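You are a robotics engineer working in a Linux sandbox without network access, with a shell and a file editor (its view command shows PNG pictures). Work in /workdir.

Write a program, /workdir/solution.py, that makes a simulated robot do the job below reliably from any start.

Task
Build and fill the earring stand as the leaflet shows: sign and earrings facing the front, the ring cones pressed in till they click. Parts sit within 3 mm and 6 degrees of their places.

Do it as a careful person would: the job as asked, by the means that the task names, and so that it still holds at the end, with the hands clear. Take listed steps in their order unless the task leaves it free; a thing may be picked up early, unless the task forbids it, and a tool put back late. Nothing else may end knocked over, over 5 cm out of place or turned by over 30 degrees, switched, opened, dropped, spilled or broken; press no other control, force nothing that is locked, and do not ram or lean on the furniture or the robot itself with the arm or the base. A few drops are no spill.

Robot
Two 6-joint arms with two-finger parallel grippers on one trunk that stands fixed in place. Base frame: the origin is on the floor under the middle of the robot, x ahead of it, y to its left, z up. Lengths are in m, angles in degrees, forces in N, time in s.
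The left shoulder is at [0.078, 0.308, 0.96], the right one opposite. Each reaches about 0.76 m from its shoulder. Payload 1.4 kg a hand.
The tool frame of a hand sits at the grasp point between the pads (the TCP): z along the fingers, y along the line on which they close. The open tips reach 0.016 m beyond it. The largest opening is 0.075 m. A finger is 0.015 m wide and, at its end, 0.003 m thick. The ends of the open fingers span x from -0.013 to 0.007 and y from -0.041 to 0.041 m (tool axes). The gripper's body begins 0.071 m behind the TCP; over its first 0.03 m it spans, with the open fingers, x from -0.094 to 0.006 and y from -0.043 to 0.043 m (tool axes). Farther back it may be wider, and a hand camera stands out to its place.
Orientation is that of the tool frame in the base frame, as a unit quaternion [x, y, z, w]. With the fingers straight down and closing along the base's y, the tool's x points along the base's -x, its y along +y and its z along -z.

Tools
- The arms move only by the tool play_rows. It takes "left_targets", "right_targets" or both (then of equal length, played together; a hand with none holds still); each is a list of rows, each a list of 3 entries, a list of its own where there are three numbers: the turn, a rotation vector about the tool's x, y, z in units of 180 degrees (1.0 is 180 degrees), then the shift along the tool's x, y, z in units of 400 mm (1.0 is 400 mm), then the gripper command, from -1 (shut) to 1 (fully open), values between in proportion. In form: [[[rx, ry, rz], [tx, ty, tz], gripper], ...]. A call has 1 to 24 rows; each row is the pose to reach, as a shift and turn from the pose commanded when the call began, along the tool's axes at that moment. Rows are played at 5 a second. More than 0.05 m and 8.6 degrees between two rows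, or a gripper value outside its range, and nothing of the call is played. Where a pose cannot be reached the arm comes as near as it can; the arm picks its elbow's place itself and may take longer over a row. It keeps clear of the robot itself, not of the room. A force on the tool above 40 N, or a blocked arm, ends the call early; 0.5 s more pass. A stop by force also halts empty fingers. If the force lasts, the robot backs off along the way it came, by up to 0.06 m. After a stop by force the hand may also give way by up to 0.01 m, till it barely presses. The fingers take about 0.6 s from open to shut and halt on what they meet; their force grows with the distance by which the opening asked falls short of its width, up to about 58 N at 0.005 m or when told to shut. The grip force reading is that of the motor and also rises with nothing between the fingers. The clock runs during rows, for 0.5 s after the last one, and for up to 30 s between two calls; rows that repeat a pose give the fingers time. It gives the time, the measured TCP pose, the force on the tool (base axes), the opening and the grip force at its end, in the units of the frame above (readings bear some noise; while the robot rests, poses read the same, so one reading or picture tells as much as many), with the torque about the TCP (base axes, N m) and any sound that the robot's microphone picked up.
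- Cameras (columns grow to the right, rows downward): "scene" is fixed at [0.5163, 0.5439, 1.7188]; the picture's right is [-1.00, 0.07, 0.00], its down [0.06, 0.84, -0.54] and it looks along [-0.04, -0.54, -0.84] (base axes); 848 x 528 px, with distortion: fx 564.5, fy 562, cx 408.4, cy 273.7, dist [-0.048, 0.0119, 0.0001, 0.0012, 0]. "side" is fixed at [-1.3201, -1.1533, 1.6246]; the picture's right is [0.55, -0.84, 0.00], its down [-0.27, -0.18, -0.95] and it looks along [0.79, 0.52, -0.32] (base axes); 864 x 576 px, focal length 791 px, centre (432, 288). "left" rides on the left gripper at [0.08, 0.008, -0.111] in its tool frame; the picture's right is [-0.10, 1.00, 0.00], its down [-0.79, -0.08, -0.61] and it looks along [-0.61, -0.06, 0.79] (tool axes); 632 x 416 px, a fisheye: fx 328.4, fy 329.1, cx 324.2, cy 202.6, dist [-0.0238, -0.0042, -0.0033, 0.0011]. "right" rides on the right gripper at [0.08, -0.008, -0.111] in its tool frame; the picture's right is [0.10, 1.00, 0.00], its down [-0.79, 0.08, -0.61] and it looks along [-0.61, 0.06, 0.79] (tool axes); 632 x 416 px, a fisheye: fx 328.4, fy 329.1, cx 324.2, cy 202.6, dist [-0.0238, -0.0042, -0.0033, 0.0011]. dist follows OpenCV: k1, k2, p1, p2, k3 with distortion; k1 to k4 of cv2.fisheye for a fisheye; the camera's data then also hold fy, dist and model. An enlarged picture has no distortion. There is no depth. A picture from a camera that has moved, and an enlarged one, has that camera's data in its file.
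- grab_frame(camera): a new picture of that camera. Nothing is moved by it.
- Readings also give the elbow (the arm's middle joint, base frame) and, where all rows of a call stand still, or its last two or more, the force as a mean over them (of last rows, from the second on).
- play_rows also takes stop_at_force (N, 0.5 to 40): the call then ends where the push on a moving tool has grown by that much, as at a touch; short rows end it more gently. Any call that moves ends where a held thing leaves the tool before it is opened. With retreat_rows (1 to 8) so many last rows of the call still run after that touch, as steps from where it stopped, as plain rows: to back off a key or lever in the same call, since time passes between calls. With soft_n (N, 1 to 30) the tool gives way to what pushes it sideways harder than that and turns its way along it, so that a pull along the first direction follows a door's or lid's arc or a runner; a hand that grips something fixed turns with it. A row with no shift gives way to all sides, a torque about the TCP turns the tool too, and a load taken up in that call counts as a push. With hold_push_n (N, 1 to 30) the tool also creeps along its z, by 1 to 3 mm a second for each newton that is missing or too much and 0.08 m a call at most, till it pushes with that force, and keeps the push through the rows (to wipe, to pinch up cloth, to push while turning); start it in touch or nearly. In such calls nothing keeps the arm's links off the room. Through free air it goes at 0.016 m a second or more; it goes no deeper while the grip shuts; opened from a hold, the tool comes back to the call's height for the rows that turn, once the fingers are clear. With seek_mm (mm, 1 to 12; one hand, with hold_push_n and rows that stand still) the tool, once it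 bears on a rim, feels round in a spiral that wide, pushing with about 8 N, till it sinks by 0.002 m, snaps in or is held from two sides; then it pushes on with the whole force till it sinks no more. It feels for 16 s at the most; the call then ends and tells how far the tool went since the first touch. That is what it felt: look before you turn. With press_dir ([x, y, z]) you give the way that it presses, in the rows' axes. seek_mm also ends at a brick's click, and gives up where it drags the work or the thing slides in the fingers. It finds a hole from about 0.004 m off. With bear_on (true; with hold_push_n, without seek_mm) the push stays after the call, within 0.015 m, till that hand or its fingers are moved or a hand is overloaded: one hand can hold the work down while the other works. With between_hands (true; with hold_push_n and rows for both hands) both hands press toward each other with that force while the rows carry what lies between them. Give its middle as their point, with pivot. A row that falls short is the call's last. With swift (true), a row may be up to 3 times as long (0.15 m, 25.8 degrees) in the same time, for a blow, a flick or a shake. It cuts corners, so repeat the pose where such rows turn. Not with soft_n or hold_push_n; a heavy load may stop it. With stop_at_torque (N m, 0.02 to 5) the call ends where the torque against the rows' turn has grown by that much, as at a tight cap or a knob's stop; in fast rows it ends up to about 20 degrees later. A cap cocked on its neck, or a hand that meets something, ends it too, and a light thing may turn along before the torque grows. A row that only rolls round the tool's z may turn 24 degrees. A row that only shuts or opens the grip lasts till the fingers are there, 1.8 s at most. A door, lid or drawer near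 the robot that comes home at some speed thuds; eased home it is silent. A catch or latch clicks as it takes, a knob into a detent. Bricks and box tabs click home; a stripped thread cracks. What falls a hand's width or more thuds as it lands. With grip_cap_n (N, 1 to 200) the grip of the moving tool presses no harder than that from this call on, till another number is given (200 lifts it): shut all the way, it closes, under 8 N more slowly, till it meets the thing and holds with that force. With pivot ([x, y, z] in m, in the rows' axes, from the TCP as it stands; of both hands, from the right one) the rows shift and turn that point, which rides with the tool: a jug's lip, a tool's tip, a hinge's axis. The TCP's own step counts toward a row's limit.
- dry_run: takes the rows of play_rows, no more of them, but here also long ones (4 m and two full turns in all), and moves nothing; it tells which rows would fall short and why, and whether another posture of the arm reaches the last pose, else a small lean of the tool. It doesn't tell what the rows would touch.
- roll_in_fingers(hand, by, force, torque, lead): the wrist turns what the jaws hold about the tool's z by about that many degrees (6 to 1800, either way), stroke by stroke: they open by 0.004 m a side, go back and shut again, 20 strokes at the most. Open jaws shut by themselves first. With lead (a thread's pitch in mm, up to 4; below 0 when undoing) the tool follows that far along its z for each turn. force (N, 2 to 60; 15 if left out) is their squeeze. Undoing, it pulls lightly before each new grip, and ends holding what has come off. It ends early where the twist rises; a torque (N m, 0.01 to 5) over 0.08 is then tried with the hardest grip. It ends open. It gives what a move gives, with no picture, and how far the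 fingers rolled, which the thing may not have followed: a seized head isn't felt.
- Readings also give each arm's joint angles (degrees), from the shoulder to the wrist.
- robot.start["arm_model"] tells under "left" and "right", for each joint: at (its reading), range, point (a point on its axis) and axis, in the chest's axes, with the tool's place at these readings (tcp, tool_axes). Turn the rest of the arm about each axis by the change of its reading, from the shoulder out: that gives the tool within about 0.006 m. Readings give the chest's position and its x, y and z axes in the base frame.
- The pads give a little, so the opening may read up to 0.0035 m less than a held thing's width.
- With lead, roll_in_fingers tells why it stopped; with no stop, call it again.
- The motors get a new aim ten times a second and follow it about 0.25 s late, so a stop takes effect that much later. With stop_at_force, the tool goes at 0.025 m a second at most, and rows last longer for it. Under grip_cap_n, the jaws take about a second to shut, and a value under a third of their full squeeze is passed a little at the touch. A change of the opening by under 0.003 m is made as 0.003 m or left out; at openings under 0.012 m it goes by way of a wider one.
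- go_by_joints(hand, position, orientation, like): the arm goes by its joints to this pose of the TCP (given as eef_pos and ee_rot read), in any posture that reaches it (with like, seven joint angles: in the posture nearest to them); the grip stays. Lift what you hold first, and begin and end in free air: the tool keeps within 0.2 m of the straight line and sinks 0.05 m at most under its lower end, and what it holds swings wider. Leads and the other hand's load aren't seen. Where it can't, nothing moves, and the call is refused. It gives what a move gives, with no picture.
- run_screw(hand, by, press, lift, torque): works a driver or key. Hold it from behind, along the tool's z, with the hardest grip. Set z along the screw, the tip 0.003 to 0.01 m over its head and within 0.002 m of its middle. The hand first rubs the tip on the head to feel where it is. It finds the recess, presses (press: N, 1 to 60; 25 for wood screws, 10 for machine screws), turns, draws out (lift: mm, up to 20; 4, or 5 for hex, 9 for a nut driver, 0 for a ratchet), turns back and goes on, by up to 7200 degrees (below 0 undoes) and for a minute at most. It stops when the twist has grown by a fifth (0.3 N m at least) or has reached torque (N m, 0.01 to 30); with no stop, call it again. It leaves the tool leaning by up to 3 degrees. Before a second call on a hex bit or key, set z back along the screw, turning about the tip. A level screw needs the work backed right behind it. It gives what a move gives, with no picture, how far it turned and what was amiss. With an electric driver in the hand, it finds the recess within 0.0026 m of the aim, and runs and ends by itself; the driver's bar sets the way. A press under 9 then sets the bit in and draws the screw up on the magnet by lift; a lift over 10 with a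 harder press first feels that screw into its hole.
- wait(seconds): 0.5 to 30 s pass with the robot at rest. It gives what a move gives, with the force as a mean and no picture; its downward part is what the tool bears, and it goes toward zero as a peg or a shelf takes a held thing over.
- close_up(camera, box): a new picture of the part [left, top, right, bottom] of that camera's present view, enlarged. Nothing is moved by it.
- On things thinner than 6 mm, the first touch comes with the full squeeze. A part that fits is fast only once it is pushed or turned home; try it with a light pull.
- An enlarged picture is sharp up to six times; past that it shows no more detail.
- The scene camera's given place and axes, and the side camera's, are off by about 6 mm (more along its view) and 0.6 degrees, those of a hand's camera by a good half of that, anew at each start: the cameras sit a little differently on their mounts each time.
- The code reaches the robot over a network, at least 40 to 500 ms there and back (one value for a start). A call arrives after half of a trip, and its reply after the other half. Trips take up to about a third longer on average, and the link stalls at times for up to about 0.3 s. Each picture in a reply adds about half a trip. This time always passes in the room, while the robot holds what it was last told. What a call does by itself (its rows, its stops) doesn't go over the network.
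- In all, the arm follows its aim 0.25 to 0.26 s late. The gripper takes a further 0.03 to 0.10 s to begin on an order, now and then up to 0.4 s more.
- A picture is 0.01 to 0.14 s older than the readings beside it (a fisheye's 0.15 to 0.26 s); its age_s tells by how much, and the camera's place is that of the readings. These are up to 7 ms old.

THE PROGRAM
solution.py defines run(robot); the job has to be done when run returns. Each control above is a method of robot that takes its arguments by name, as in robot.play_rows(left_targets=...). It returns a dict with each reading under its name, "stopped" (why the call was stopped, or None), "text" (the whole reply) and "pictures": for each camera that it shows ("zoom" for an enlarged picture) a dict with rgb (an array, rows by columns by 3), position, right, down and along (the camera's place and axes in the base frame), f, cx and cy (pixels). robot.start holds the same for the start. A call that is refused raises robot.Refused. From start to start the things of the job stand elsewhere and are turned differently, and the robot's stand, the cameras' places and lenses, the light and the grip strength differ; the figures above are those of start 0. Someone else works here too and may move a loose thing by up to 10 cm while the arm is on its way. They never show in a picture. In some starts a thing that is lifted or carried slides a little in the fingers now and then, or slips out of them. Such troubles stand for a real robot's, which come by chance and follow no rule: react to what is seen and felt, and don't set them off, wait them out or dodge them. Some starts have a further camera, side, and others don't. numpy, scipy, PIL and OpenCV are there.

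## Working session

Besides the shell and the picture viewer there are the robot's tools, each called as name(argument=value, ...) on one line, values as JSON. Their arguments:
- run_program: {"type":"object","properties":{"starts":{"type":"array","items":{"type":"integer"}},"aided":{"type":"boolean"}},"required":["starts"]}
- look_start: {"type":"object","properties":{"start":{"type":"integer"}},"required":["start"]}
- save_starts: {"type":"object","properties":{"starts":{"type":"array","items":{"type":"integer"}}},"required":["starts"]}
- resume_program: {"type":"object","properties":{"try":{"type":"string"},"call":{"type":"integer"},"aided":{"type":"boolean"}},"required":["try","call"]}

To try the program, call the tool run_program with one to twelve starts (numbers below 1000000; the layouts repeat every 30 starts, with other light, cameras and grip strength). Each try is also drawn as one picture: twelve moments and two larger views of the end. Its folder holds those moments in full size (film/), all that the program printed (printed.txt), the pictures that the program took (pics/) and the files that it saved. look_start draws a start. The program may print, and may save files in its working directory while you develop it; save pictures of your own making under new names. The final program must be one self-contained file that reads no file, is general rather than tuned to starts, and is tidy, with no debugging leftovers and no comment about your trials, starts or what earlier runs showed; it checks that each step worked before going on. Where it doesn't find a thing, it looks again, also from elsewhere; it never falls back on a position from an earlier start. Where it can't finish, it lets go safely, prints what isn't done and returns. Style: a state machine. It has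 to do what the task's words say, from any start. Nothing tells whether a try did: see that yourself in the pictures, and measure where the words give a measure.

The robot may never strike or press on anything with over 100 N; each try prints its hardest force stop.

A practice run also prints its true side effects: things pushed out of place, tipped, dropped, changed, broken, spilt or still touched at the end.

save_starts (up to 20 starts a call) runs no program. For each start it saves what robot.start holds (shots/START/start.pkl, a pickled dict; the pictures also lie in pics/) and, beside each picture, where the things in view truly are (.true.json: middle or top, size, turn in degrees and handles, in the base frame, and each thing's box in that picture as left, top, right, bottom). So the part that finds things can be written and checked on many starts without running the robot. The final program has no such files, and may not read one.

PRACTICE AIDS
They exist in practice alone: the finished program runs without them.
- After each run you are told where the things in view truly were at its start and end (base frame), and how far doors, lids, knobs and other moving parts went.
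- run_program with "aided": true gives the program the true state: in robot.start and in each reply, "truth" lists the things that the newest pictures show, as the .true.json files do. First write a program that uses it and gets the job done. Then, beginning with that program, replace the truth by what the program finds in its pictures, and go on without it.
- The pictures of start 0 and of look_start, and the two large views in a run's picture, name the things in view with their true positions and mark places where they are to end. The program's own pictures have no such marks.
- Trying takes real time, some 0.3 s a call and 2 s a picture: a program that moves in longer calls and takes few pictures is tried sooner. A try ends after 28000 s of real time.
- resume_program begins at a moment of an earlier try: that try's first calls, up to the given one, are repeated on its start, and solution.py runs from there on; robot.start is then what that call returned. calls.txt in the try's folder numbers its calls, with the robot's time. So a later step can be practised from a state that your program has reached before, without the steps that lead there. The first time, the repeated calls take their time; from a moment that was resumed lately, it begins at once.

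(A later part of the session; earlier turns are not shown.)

View /tmp/a.png

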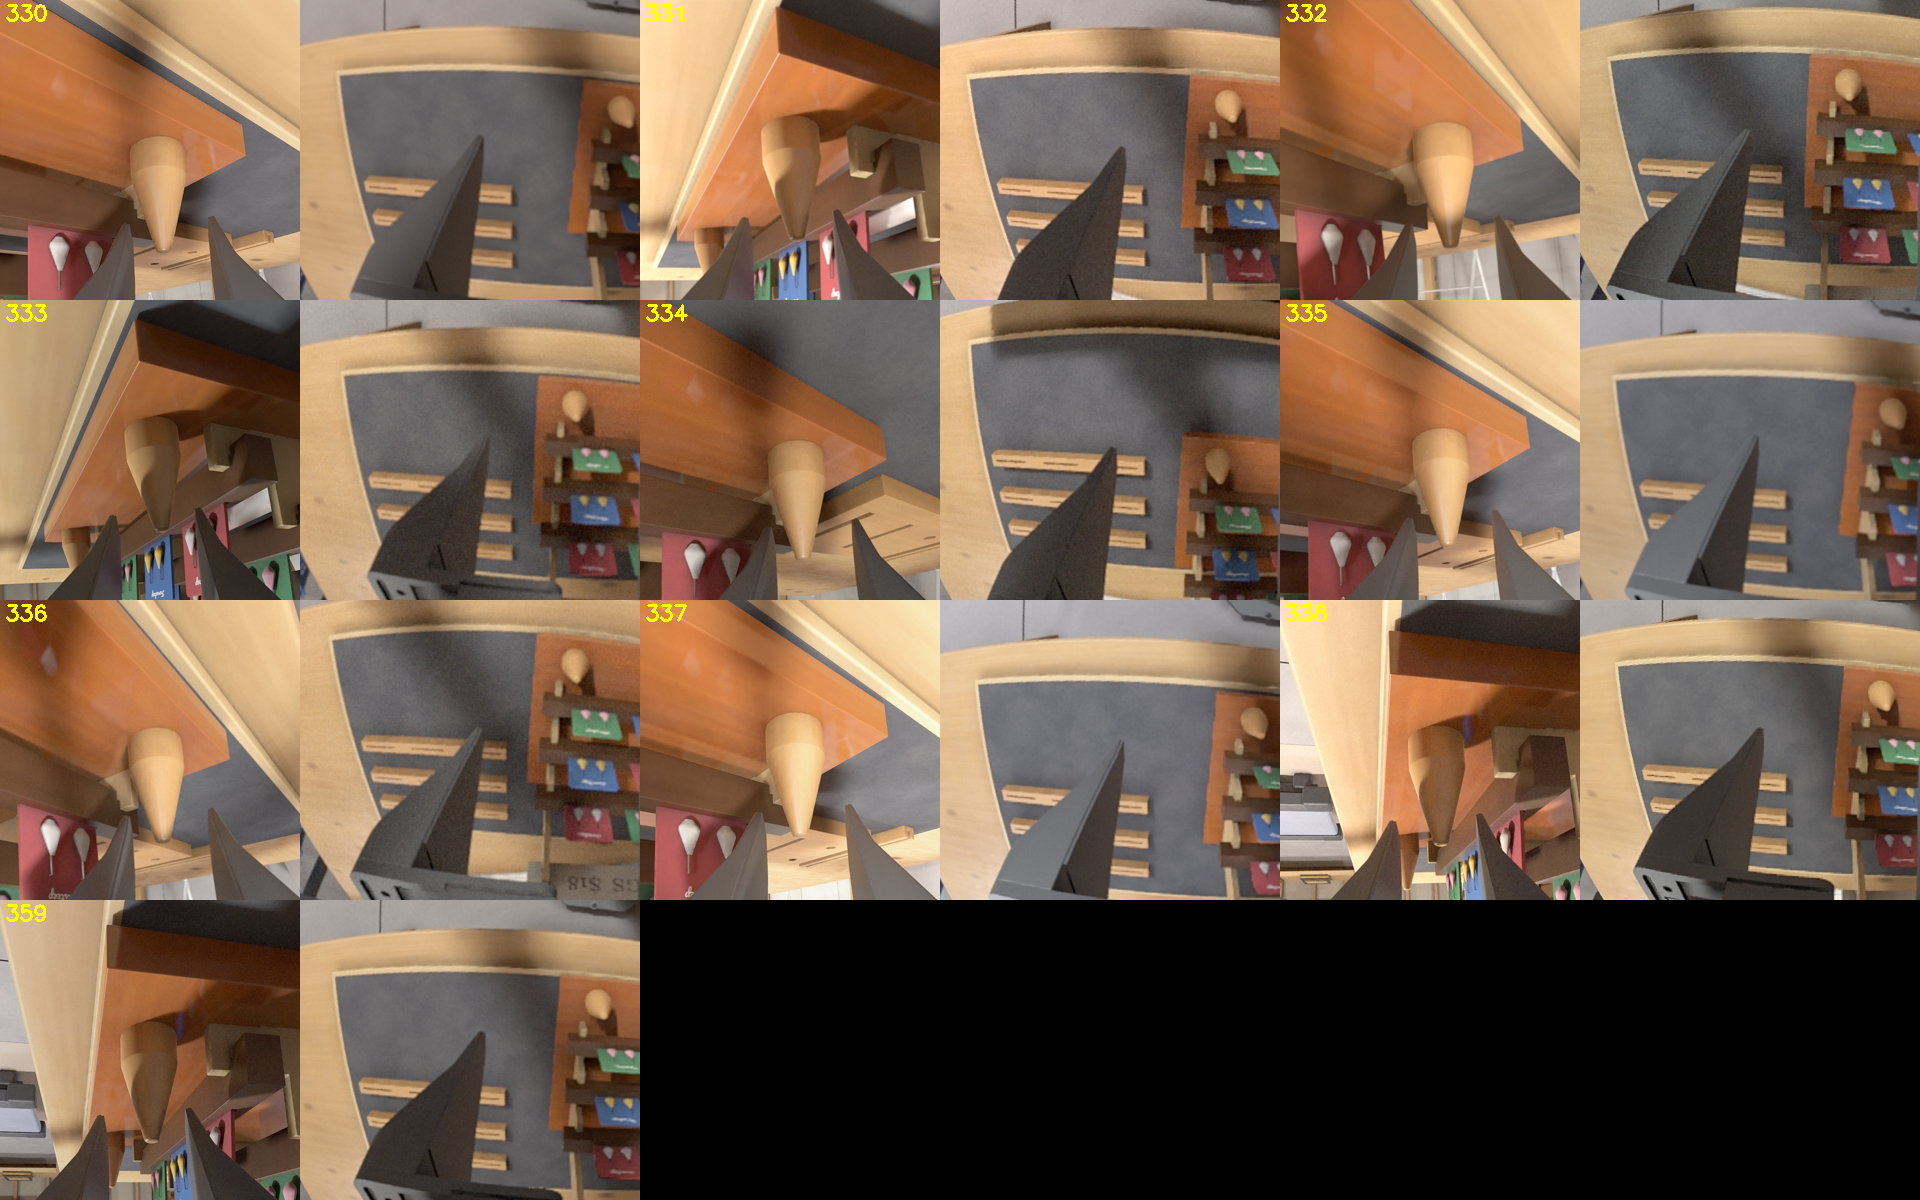

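run_program(starts=[339,340,341,342,343,344,345,346,347,348])

```text
start 339: the program ran to its end; ended at 1597 s after 799 calls; force stops 0; side effects: none; picture: runs/048_start339/film.png
truly, at the start (base frame, m): stepped cheek middle [0.438, 0.14, 0.843], turned -90.0 degrees; stepped cheek middle [0.438, 0.195, 0.843], turned -90.0 degrees; slotted card rail middle [0.245, 0.25, 0.763], turned 105.0 degrees; slotted card rail middle [0.275, -0.05, 0.763], turned -90.0 degrees; slotted card rail middle [0.4, -0.482, 0.751], turned 8.0 degrees; earring sign middle [0.425, 0.305, 0.777], turned 0.0 degrees; red earring card middle [0.372, -0.389, 0.783], turned -90.0 degrees; blue earring card middle [0.372, -0.317, 0.783], turned -90.0 degrees; green earring card middle [0.372, -0.245, 0.783], turned -90.0 degrees; green earring card middle [0.427, -0.245, 0.783], turned -90.0 degrees; red earring card middle [0.427, -0.389, 0.783], turned -90.0 degrees; blue earring card middle [0.427, -0.317, 0.783], turned -90.0 degrees; blue earring card middle [0.482, -0.317, 0.783], turned -90.0 degrees; green earring card middle [0.482, -0.245, 0.783], turned -90.0 degrees; red earring card middle [0.482, -0.389, 0.783], turned -90.0 degrees; ring cone middle [0.405, 0.25, 0.787], turned -90.0 degrees
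truly, at the end (base frame, m): stepped cheek middle [0.449, -0.147, 0.847], turned -90.0 degrees; stepped cheek middle [0.449, 0.049, 0.847], turned -90.0 degrees; slotted card rail middle [0.435, -0.05, 0.822], turned 90.0 degrees; slotted card rail middle [0.473, -0.05, 0.85], turned -90.0 degrees; slotted card rail middle [0.397, -0.05, 0.794], turned 90.0 degrees; earring sign middle [0.505, -0.049, 0.928], turned -90.0 degrees; red earring card middle [0.469, -0.112, 0.878], turned -90.0 degrees; blue earring card middle [0.469, 0.012, 0.878], turned -90.0 degrees; green earring card middle [0.469, -0.05, 0.878], turned -90.0 degrees; green earring card middle [0.431, 0.012, 0.85], turned -90.0 degrees; red earring card middle [0.431, -0.05, 0.85], turned -90.0 degrees; blue earring card middle [0.431, -0.112, 0.85], turned -90.0 degrees; blue earring card middle [0.393, -0.05, 0.822], turned -90.0 degrees; green earring card middle [0.393, -0.112, 0.822], turned -90.0 degrees; red earring card middle [0.393, 0.012, 0.822], turned -90.0 degrees; ring cone middle [0.356, -0.135, 0.792], turned -92.0 degrees
The earring stand is built and filled.

start 340: the program ran to its end; ended at 1755 s after 849 calls; force stops 0; side effects: none; picture: runs/048_start340/film.png
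truly, at the start (base frame, m): stepped cheek middle [0.538, 0.29, 0.843], turned -90.0 degrees; stepped cheek middle [0.538, 0.345, 0.843], turned -90.0 degrees; slotted card rail middle [0.294, 0.352, 0.748], turned -90.0 degrees; slotted card rail middle [0.352, 0.066, 0.763], turned -90.0 degrees; slotted card rail middle [0.385, -0.165, 0.763], turned -90.0 degrees; earring sign middle [0.525, 0.455, 0.777], turned 0.0 degrees; red earring card middle [0.472, -0.239, 0.783], turned -90.0 degrees; blue earring card middle [0.472, -0.167, 0.783], turned -90.0 degrees; green earring card middle [0.472, -0.095, 0.783], turned -90.0 degrees; green earring card middle [0.527, -0.095, 0.783], turned -90.0 degrees; red earring card middle [0.527, -0.239, 0.783], turned -90.0 degrees; blue earring card middle [0.527, -0.167, 0.783], turned -90.0 degrees; blue earring card middle [0.582, -0.167, 0.783], turned -90.0 degrees; green earring card middle [0.582, -0.095, 0.783], turned -90.0 degrees; red earring card middle [0.582, -0.239, 0.783], turned -90.0 degrees; ring cone middle [0.505, 0.4, 0.787], turned -90.0 degrees
truly, at the end (base frame, m): stepped cheek middle [0.445, -0.01, 0.847], turned -90.0 degrees; stepped cheek middle [0.444, 0.186, 0.847], turned -90.0 degrees; slotted card rail middle [0.43, 0.088, 0.822], turned 90.0 degrees; slotted card rail middle [0.468, 0.088, 0.85], turned -90.0 degrees; slotted card rail middle [0.392, 0.087, 0.794], turned -90.0 degrees; earring sign middle [0.501, 0.088, 0.928], turned -90.0 degrees; red earring card middle [0.464, 0.026, 0.878], turned -90.0 degrees; blue earring card middle [0.464, 0.149, 0.878], turned -90.0 degrees; green earring card middle [0.464, 0.087, 0.878], turned -90.0 degrees; green earring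 card middle [0.426, 0.151, 0.85], turned -90.0 degrees; red earring card middle [0.426, 0.088, 0.85], turned -90.0 degrees; blue earring card middle [0.426, 0.026, 0.85], turned -90.0 degrees; blue earring card middle [0.389, 0.087, 0.822], turned -90.0 degrees; green earring card middle [0.389, 0.025, 0.822], turned -90.0 degrees; red earring card middle [0.388, 0.149, 0.822], turned -90.0 degrees; ring cone middle [0.351, 0.002, 0.792], turned -89.0 degrees
The earring stand is built and filled.

start 341: the program ran to its end; ended at 1470 s after 864 calls; force stops 0; side effects: none; picture: runs/048_start341/film.png
truly, at the start (base frame, m): stepped cheek middle [0.538, 0.19, 0.843], turned -90.0 degrees; stepped cheek middle [0.538, 0.245, 0.843], turned -90.0 degrees; slotted card rail middle [0.34, 0.315, 0.763], turned -114.0 degrees; slotted card rail middle [0.375, 0.0, 0.763], turned -90.0 degrees; slotted card rail middle [0.385, -0.265, 0.763], turned -90.0 degrees; earring sign middle [0.525, 0.355, 0.777], turned 0.0 degrees; red earring card middle [0.472, -0.339, 0.783], turned -90.0 degrees; blue earring card middle [0.472, -0.267, 0.783], turned -90.0 degrees; green earring card middle [0.472, -0.195, 0.783], turned -90.0 degrees; green earring card middle [0.527, -0.195, 0.783], turned -90.0 degrees; red earring card middle [0.527, -0.339, 0.783], turned -90.0 degrees; blue earring card middle [0.527, -0.267, 0.783], turned -90.0 degrees; blue earring card middle [0.582, -0.267, 0.783], turned -90.0 degrees; green earring card middle [0.582, -0.195, 0.783], turned -90.0 degrees; red earring card middle [0.582, -0.339, 0.783], turned -90.0 degrees; ring cone middle [0.505, 0.3, 0.787], turned -90.0 degrees
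truly, at the end (base frame, m): stepped cheek middle [0.442, -0.089, 0.847], turned -90.0 degrees; stepped cheek middle [0.441, 0.107, 0.847], turned -90.0 degrees; slotted card rail middle [0.389, 0.008, 0.794], turned 90.0 degrees; slotted card rail middle [0.465, 0.009, 0.85], turned -90.0 degrees; slotted card rail middle [0.427, 0.009, 0.822], turned -90.0 degrees; earring sign middle [0.497, 0.01, 0.928], turned -90.0 degrees; red earring card middle [0.461, -0.053, 0.878], turned -90.0 degrees; blue earring card middle [0.461, 0.07, 0.878], turned -90.0 degrees; green earring card middle [0.461, 0.008, 0.878], turned -90.0 degrees; green earring card middle [0.423, 0.071, 0.85], turned -90.0 degrees; red earring card middle [0.423, 0.008, 0.85], turned -90.0 degrees; blue earring card middle [0.424, -0.054, 0.85], turned -90.0 degrees; blue earring card middle [0.388, 0.008, 0.822], turned -90.0 degrees; green earring card middle [0.388, -0.054, 0.822], turned -90.0 degrees; red earring card middle [0.385, 0.07, 0.822], turned -90.0 degrees; ring cone middle [0.349, -0.077, 0.792], turned -89.0 degrees
The earring stand is built and filled.

start 342: the program ran to its end; ended at 1431 s after 865 calls; force stops 0; side effects: none; picture: runs/048_start342/film.png
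truly, at the start (base frame, m): stepped cheek middle [0.538, 0.19, 0.843], turned -90.0 degrees; stepped cheek middle [0.538, 0.245, 0.843], turned -90.0 degrees; slotted card rail middle [0.369, 0.24, 0.763], turned -134.0 degrees; slotted card rail middle [0.375, 0.0, 0.763], turned -90.0 degrees; slotted card rail middle [0.385, -0.265, 0.763], turned -90.0 degrees; earring sign middle [0.525, 0.355, 0.777], turned 0.0 degrees; red earring card middle [0.472, -0.339, 0.783], turned -90.0 degrees; blue earring card middle [0.472, -0.267, 0.783], turned -90.0 degrees; green earring card middle [0.472, -0.195, 0.783], turned -90.0 degrees; green earring card middle [0.527, -0.195, 0.783], turned -90.0 degrees; red earring card middle [0.527, -0.339, 0.783], turned -90.0 degrees; blue earring card middle [0.527, -0.267, 0.783], turned -90.0 degrees; blue earring card middle [0.582, -0.267, 0.783], turned -90.0 degrees; green earring card middle [0.582, -0.195, 0.783], turned -90.0 degrees; red earring card middle [0.582, -0.339, 0.783], turned -90.0 degrees; ring cone middle [0.505, 0.3, 0.787], turned -90.0 degrees
truly, at the end (base frame, m): stepped cheek middle [0.45, -0.083, 0.847], turned -90.0 degrees; stepped cheek middle [0.45, 0.113, 0.847], turned -90.0 degrees; slotted card rail middle [0.397, 0.015, 0.794], turned 90.0 degrees; slotted card rail middle [0.473, 0.016, 0.85], turned -90.0 degrees; slotted card rail middle [0.435, 0.015, 0.822], turned -90.0 degrees; earring sign middle [0.506, 0.016, 0.928], turned -90.0 degrees; red earring card middle [0.47, -0.047, 0.878], turned -90.0 degrees; blue earring card middle [0.469, 0.078, 0.878], turned -90.0 degrees; green earring card middle [0.47, 0.015, 0.878], turned -90.0 degrees; green earring card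 middle [0.431, 0.077, 0.85], turned -90.0 degrees; red earring card middle [0.432, 0.015, 0.85], turned -90.0 degrees; blue earring card middle [0.432, -0.047, 0.85], turned -90.0 degrees; blue earring card middle [0.394, 0.015, 0.822], turned -90.0 degrees; green earring card middle [0.395, -0.048, 0.822], turned -90.0 degrees; red earring card middle [0.393, 0.076, 0.822], turned -90.0 degrees; ring cone middle [0.357, -0.07, 0.792], turned -90.0 degrees
The earring stand is built and filled.

start 343: the program ran to its end; ended at 1537 s after 880 calls; force stops 0; side effects: none; picture: runs/048_start343/film.png
truly, at the start (base frame, m): stepped cheek middle [0.538, 0.24, 0.843], turned -90.0 degrees; stepped cheek middle [0.538, 0.295, 0.843], turned -90.0 degrees; slotted card rail middle [0.35, 0.318, 0.763], turned 110.0 degrees; slotted card rail middle [0.375, 0.05, 0.763], turned -90.0 degrees; slotted card rail middle [0.385, -0.215, 0.763], turned -90.0 degrees; earring sign middle [0.525, 0.405, 0.777], turned 0.0 degrees; red earring card middle [0.472, -0.289, 0.783], turned -90.0 degrees; blue earring card middle [0.472, -0.217, 0.783], turned -90.0 degrees; green earring card middle [0.472, -0.145, 0.783], turned -90.0 degrees; green earring card middle [0.527, -0.145, 0.783], turned -90.0 degrees; red earring card middle [0.527, -0.289, 0.783], turned -90.0 degrees; blue earring card middle [0.527, -0.217, 0.783], turned -90.0 degrees; blue earring card middle [0.582, -0.217, 0.783], turned -90.0 degrees; green earring card middle [0.582, -0.145, 0.783], turned -90.0 degrees; red earring card middle [0.582, -0.289, 0.783], turned -90.0 degrees; ring cone middle [0.505, 0.35, 0.787], turned -90.0 degrees
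truly, at the end (base frame, m): stepped cheek middle [0.444, -0.058, 0.847], turned -90.0 degrees; stepped cheek middle [0.443, 0.138, 0.847], turned -90.0 degrees; slotted card rail middle [0.391, 0.039, 0.794], turned 90.0 degrees; slotted card rail middle [0.467, 0.04, 0.85], turned -90.0 degrees; slotted card rail middle [0.429, 0.04, 0.822], turned -90.0 degrees; earring sign middle [0.499, 0.04, 0.928], turned -90.0 degrees; red earring card middle [0.463, -0.022, 0.878], turned -90.0 degrees; blue earring card middle [0.463, 0.103, 0.878], turned -90.0 degrees; green earring card middle [0.463, 0.04, 0.878], turned -90.0 degrees; green earring card middle [0.425, 0.102, 0.85], turned -90.0 degrees; red earring card middle [0.425, 0.039, 0.85], turned -90.0 degrees; blue earring card middle [0.425, -0.023, 0.85], turned -90.0 degrees; blue earring card middle [0.387, 0.039, 0.822], turned -90.0 degrees; green earring card middle [0.387, -0.023, 0.822], turned -90.0 degrees; red earring card middle [0.387, 0.101, 0.822], turned -90.0 degrees; ring cone middle [0.35, -0.045, 0.792], turned -91.0 degrees
fetch: the card has slid in the fingers
The earring stand is built and filled.

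start 344: the program ran to its end; ended at 1655 s after 828 calls; force stops 0; side effects: none; picture: runs/048_start344/film.png
truly, at the start (base frame, m): stepped cheek middle [0.538, 0.29, 0.843], turned -90.0 degrees; stepped cheek middle [0.538, 0.345, 0.843], turned -90.0 degrees; slotted card rail middle [0.332, 0.4, 0.763], turned -95.0 degrees; slotted card rail middle [0.359, 0.113, 0.763], turned 104.0 degrees; slotted card rail middle [0.379, -0.193, 0.763], turned 85.0 degrees; earring sign middle [0.525, 0.455, 0.777], turned 0.0 degrees; red earring card middle [0.472, -0.239, 0.783], turned -90.0 degrees; blue earring card middle [0.472, -0.167, 0.783], turned -90.0 degrees; green earring card middle [0.472, -0.095, 0.783], turned -90.0 degrees; green earring card middle [0.527, -0.095, 0.783], turned -90.0 degrees; red earring card middle [0.527, -0.239, 0.783], turned -90.0 degrees; blue earring card middle [0.527, -0.167, 0.783], turned -90.0 degrees; blue earring card middle [0.582, -0.167, 0.783], turned -90.0 degrees; green earring card middle [0.582, -0.095, 0.783], turned -90.0 degrees; red earring card middle [0.582, -0.239, 0.783], turned -90.0 degrees; ring cone middle [0.505, 0.4, 0.787], turned -90.0 degrees
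truly, at the end (base frame, m): stepped cheek middle [0.468, -0.011, 0.847], turned -90.0 degrees; stepped cheek middle [0.467, 0.185, 0.847], turned -90.0 degrees; slotted card rail middle [0.414, 0.087, 0.794], turned 90.0 degrees; slotted card rail middle [0.491, 0.087, 0.85], turned 90.0 degrees; slotted card rail middle [0.453, 0.087, 0.822], turned 90.0 degrees; earring sign middle [0.523, 0.087, 0.928], turned -90.0 degrees; red earring card middle [0.487, 0.025, 0.878], turned -90.0 degrees; blue earring card middle [0.487, 0.15, 0.878], turned -90.0 degrees; green earring card middle [0.487, 0.087, 0.878], turned -90.0 degrees; green earring card middle [0.449, 0.149, 0.85], turned -90.0 degrees; red earring card middle [0.449, 0.087, 0.85], turned -90.0 degrees; blue earring card middle [0.449, 0.025, 0.85], turned -90.0 degrees; blue earring card middle [0.41, 0.087, 0.822], turned -90.0 degrees; green earring card middle [0.41, 0.025, 0.822], turned -90.0 degrees; red earring card middle [0.41, 0.148, 0.822], turned -90.0 degrees; ring cone middle [0.374, 0.001, 0.792], turned -89.0 degrees
The earring stand is built and filled.

start 345: the program ran to its end; ended at 1715 s after 874 calls; force stops 0; side effects: none; picture: runs/048_start345/film.png
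truly, at the start (base frame, m): stepped cheek middle [0.538, 0.24, 0.843], turned -90.0 degrees; stepped cheek middle [0.538, 0.295, 0.843], turned -90.0 degrees; slotted card rail middle [0.37, 0.315, 0.763], turned -90.0 degrees; slotted card rail middle [0.375, 0.05, 0.763], turned -90.0 degrees; slotted card rail middle [0.426, -0.364, 0.762], turned 95.0 degrees; earring sign middle [0.525, 0.405, 0.777], turned 0.0 degrees; red earring card middle [0.472, -0.289, 0.783], turned -90.0 degrees; blue earring card middle [0.472, -0.217, 0.783], turned -90.0 degrees; green earring card middle [0.472, -0.145, 0.783], turned -90.0 degrees; green earring card middle [0.527, -0.145, 0.783], turned -90.0 degrees; red earring card middle [0.527, -0.289, 0.783], turned -90.0 degrees; blue earring card middle [0.527, -0.217, 0.783], turned -90.0 degrees; blue earring card middle [0.582, -0.217, 0.783], turned -90.0 degrees; green earring card middle [0.582, -0.145, 0.783], turned -90.0 degrees; red earring card middle [0.582, -0.289, 0.783], turned -90.0 degrees; ring cone middle [0.505, 0.35, 0.787], turned -90.0 degrees
truly, at the end (base frame, m): stepped cheek middle [0.447, -0.059, 0.847], turned -90.0 degrees; stepped cheek middle [0.446, 0.137, 0.847], turned -90.0 degrees; slotted card rail middle [0.432, 0.039, 0.822], turned -90.0 degrees; slotted card rail middle [0.47, 0.039, 0.85], turned 90.0 degrees; slotted card rail middle [0.394, 0.039, 0.794], turned 90.0 degrees; earring sign middle [0.502, 0.04, 0.928], turned -90.0 degrees; red earring card middle [0.466, -0.023, 0.878], turned -90.0 degrees; blue earring card middle [0.466, 0.102, 0.878], turned -90.0 degrees; green earring card middle [0.466, 0.039, 0.878], turned -90.0 degrees; green earring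 card middle [0.428, 0.101, 0.85], turned -90.0 degrees; red earring card middle [0.428, 0.039, 0.85], turned -90.0 degrees; blue earring card middle [0.428, -0.023, 0.85], turned -90.0 degrees; blue earring card middle [0.39, 0.038, 0.822], turned -90.0 degrees; green earring card middle [0.39, -0.023, 0.822], turned -90.0 degrees; red earring card middle [0.39, 0.101, 0.822], turned -90.0 degrees; ring cone middle [0.353, -0.046, 0.792], turned -89.0 degrees
The earring stand is built and filled.

start 346: the program ran to its end; ended at 1576 s after 882 calls; force stops 0; side effects: none; picture: runs/048_start346/film.png
truly, at the start (base frame, m): stepped cheek middle [0.538, 0.14, 0.843], turned -90.0 degrees; stepped cheek middle [0.538, 0.195, 0.843], turned -90.0 degrees; slotted card rail middle [0.37, 0.215, 0.763], turned -90.0 degrees; slotted card rail middle [0.375, -0.05, 0.763], turned -90.0 degrees; slotted card rail middle [0.42, -0.376, 0.763], turned -78.0 degrees; earring sign middle [0.525, 0.305, 0.777], turned 0.0 degrees; red earring card middle [0.472, -0.389, 0.783], turned -90.0 degrees; blue earring card middle [0.472, -0.317, 0.783], turned -90.0 degrees; green earring card middle [0.472, -0.245, 0.783], turned -90.0 degrees; green earring card middle [0.527, -0.245, 0.783], turned -90.0 degrees; red earring card middle [0.527, -0.389, 0.783], turned -90.0 degrees; blue earring card middle [0.527, -0.317, 0.783], turned -90.0 degrees; blue earring card middle [0.582, -0.317, 0.783], turned -90.0 degrees; green earring card middle [0.582, -0.245, 0.783], turned -90.0 degrees; red earring card middle [0.582, -0.389, 0.783], turned -90.0 degrees; ring cone middle [0.505, 0.25, 0.787], turned -90.0 degrees
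truly, at the end (base frame, m): stepped cheek middle [0.442, -0.119, 0.847], turned -90.0 degrees; stepped cheek middle [0.443, 0.077, 0.847], turned -90.0 degrees; slotted card rail middle [0.428, -0.021, 0.822], turned -90.0 degrees; slotted card rail middle [0.466, -0.021, 0.85], turned -90.0 degrees; slotted card rail middle [0.39, -0.021, 0.794], turned -90.0 degrees; earring sign middle [0.499, -0.021, 0.928], turned -90.0 degrees; red earring card middle [0.462, -0.083, 0.878], turned -90.0 degrees; blue earring card middle [0.462, 0.042, 0.878], turned -90.0 degrees; green earring card middle [0.462, -0.021, 0.878], turned -90.0 degrees; green earring card middle [0.424, 0.04, 0.85], turned -90.0 degrees; red earring card middle [0.424, -0.022, 0.85], turned -90.0 degrees; blue earring card middle [0.424, -0.084, 0.85], turned -90.0 degrees; blue earring card middle [0.386, -0.022, 0.822], turned -90.0 degrees; green earring card middle [0.386, -0.084, 0.822], turned -90.0 degrees; red earring card middle [0.386, 0.04, 0.822], turned -90.0 degrees; ring cone middle [0.349, -0.106, 0.792], turned -90.0 degrees
The earring stand is built and filled.

start 347: the program ran to its end; ended at 1425 s after 853 calls; force stops 0; side effects: none; picture: runs/048_start347/film.png
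truly, at the start (base frame, m): stepped cheek middle [0.538, 0.19, 0.843], turned -90.0 degrees; stepped cheek middle [0.538, 0.245, 0.843], turned -90.0 degrees; slotted card rail middle [0.326, 0.102, 0.763], turned -92.0 degrees; slotted card rail middle [0.375, 0.0, 0.763], turned -90.0 degrees; slotted card rail middle [0.385, -0.265, 0.763], turned -90.0 degrees; earring sign middle [0.525, 0.355, 0.777], turned 0.0 degrees; red earring card middle [0.472, -0.339, 0.783], turned -90.0 degrees; blue earring card middle [0.472, -0.267, 0.783], turned -90.0 degrees; green earring card middle [0.472, -0.195, 0.783], turned -90.0 degrees; green earring card middle [0.527, -0.195, 0.783], turned -90.0 degrees; red earring card middle [0.527, -0.339, 0.783], turned -90.0 degrees; blue earring card middle [0.527, -0.267, 0.783], turned -90.0 degrees; blue earring card middle [0.582, -0.267, 0.783], turned -90.0 degrees; green earring card middle [0.582, -0.195, 0.783], turned -90.0 degrees; red earring card middle [0.582, -0.339, 0.783], turned -90.0 degrees; ring cone middle [0.505, 0.3, 0.787], turned -90.0 degrees
truly, at the end (base frame, m): stepped cheek middle [0.439, -0.078, 0.847], turned -89.0 degrees; stepped cheek middle [0.437, 0.118, 0.847], turned -89.0 degrees; slotted card rail middle [0.423, 0.019, 0.822], turned 91.0 degrees; slotted card rail middle [0.461, 0.02, 0.85], turned -89.0 degrees; slotted card rail middle [0.385, 0.019, 0.794], turned -89.0 degrees; earring sign middle [0.494, 0.021, 0.928], turned -89.0 degrees; red earring card middle [0.458, -0.042, 0.878], turned -89.0 degrees; blue earring card middle [0.457, 0.082, 0.878], turned -89.0 degrees; green earring card middle [0.457, 0.02, 0.878], turned -89.0 degrees; green earring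 card middle [0.419, 0.081, 0.85], turned -89.0 degrees; red earring card middle [0.42, 0.019, 0.85], turned -89.0 degrees; blue earring card middle [0.42, -0.043, 0.85], turned -89.0 degrees; blue earring card middle [0.382, 0.018, 0.822], turned -89.0 degrees; green earring card middle [0.385, -0.044, 0.822], turned -89.0 degrees; red earring card middle [0.381, 0.08, 0.822], turned -89.0 degrees; ring cone middle [0.345, -0.066, 0.792], turned -88.0 degrees
The earring stand is built and filled.

start 348: the program ran to its end; ended at 1764 s after 914 calls; force stops 0; side effects: none; picture: runs/048_start348/film.png
truly, at the start (base frame, m): stepped cheek middle [0.488, 0.14, 0.843], turned -90.0 degrees; stepped cheek middle [0.488, 0.195, 0.843], turned -90.0 degrees; slotted card rail middle [0.32, 0.215, 0.763], turned -90.0 degrees; slotted card rail middle [0.302, -0.109, 0.763], turned 85.0 degrees; slotted card rail middle [0.483, -0.484, 0.748], turned -9.0 degrees; earring sign middle [0.475, 0.305, 0.777], turned 0.0 degrees; red earring card middle [0.422, -0.389, 0.783], turned -90.0 degrees; blue earring card middle [0.422, -0.317, 0.783], turned -90.0 degrees; green earring card middle [0.422, -0.245, 0.783], turned -90.0 degrees; green earring card middle [0.477, -0.245, 0.783], turned -90.0 degrees; red earring card middle [0.477, -0.389, 0.783], turned -90.0 degrees; blue earring card middle [0.477, -0.317, 0.783], turned -90.0 degrees; blue earring card middle [0.532, -0.317, 0.783], turned -90.0 degrees; green earring card middle [0.532, -0.245, 0.783], turned -90.0 degrees; red earring card middle [0.532, -0.389, 0.783], turned -90.0 degrees; ring cone middle [0.455, 0.25, 0.787], turned -90.0 degrees
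truly, at the end (base frame, m): stepped cheek middle [0.455, -0.115, 0.847], turned -90.0 degrees; stepped cheek middle [0.456, 0.081, 0.847], turned -90.0 degrees; slotted card rail middle [0.441, -0.017, 0.822], turned -90.0 degrees; slotted card rail middle [0.479, -0.017, 0.85], turned -90.0 degrees; slotted card rail middle [0.403, -0.017, 0.794], turned 90.0 degrees; earring sign middle [0.511, -0.017, 0.928], turned -90.0 degrees; red earring card middle [0.475, -0.079, 0.878], turned -90.0 degrees; blue earring card middle [0.475, 0.045, 0.878], turned -90.0 degrees; green earring card middle [0.475, -0.017, 0.878], turned -90.0 degrees; green earring card middle [0.437, 0.045, 0.85], turned -90.0 degrees; red earring card middle [0.437, -0.017, 0.85], turned -90.0 degrees; blue earring card middle [0.437, -0.079, 0.85], turned -90.0 degrees; blue earring card middle [0.399, -0.017, 0.822], turned -90.0 degrees; green earring card middle [0.399, -0.079, 0.822], turned -90.0 degrees; red earring card middle [0.399, 0.045, 0.822], turned -90.0 degrees; ring cone middle [0.362, -0.101, 0.792], turned -90.0 degrees
The earring stand is built and filled.
```

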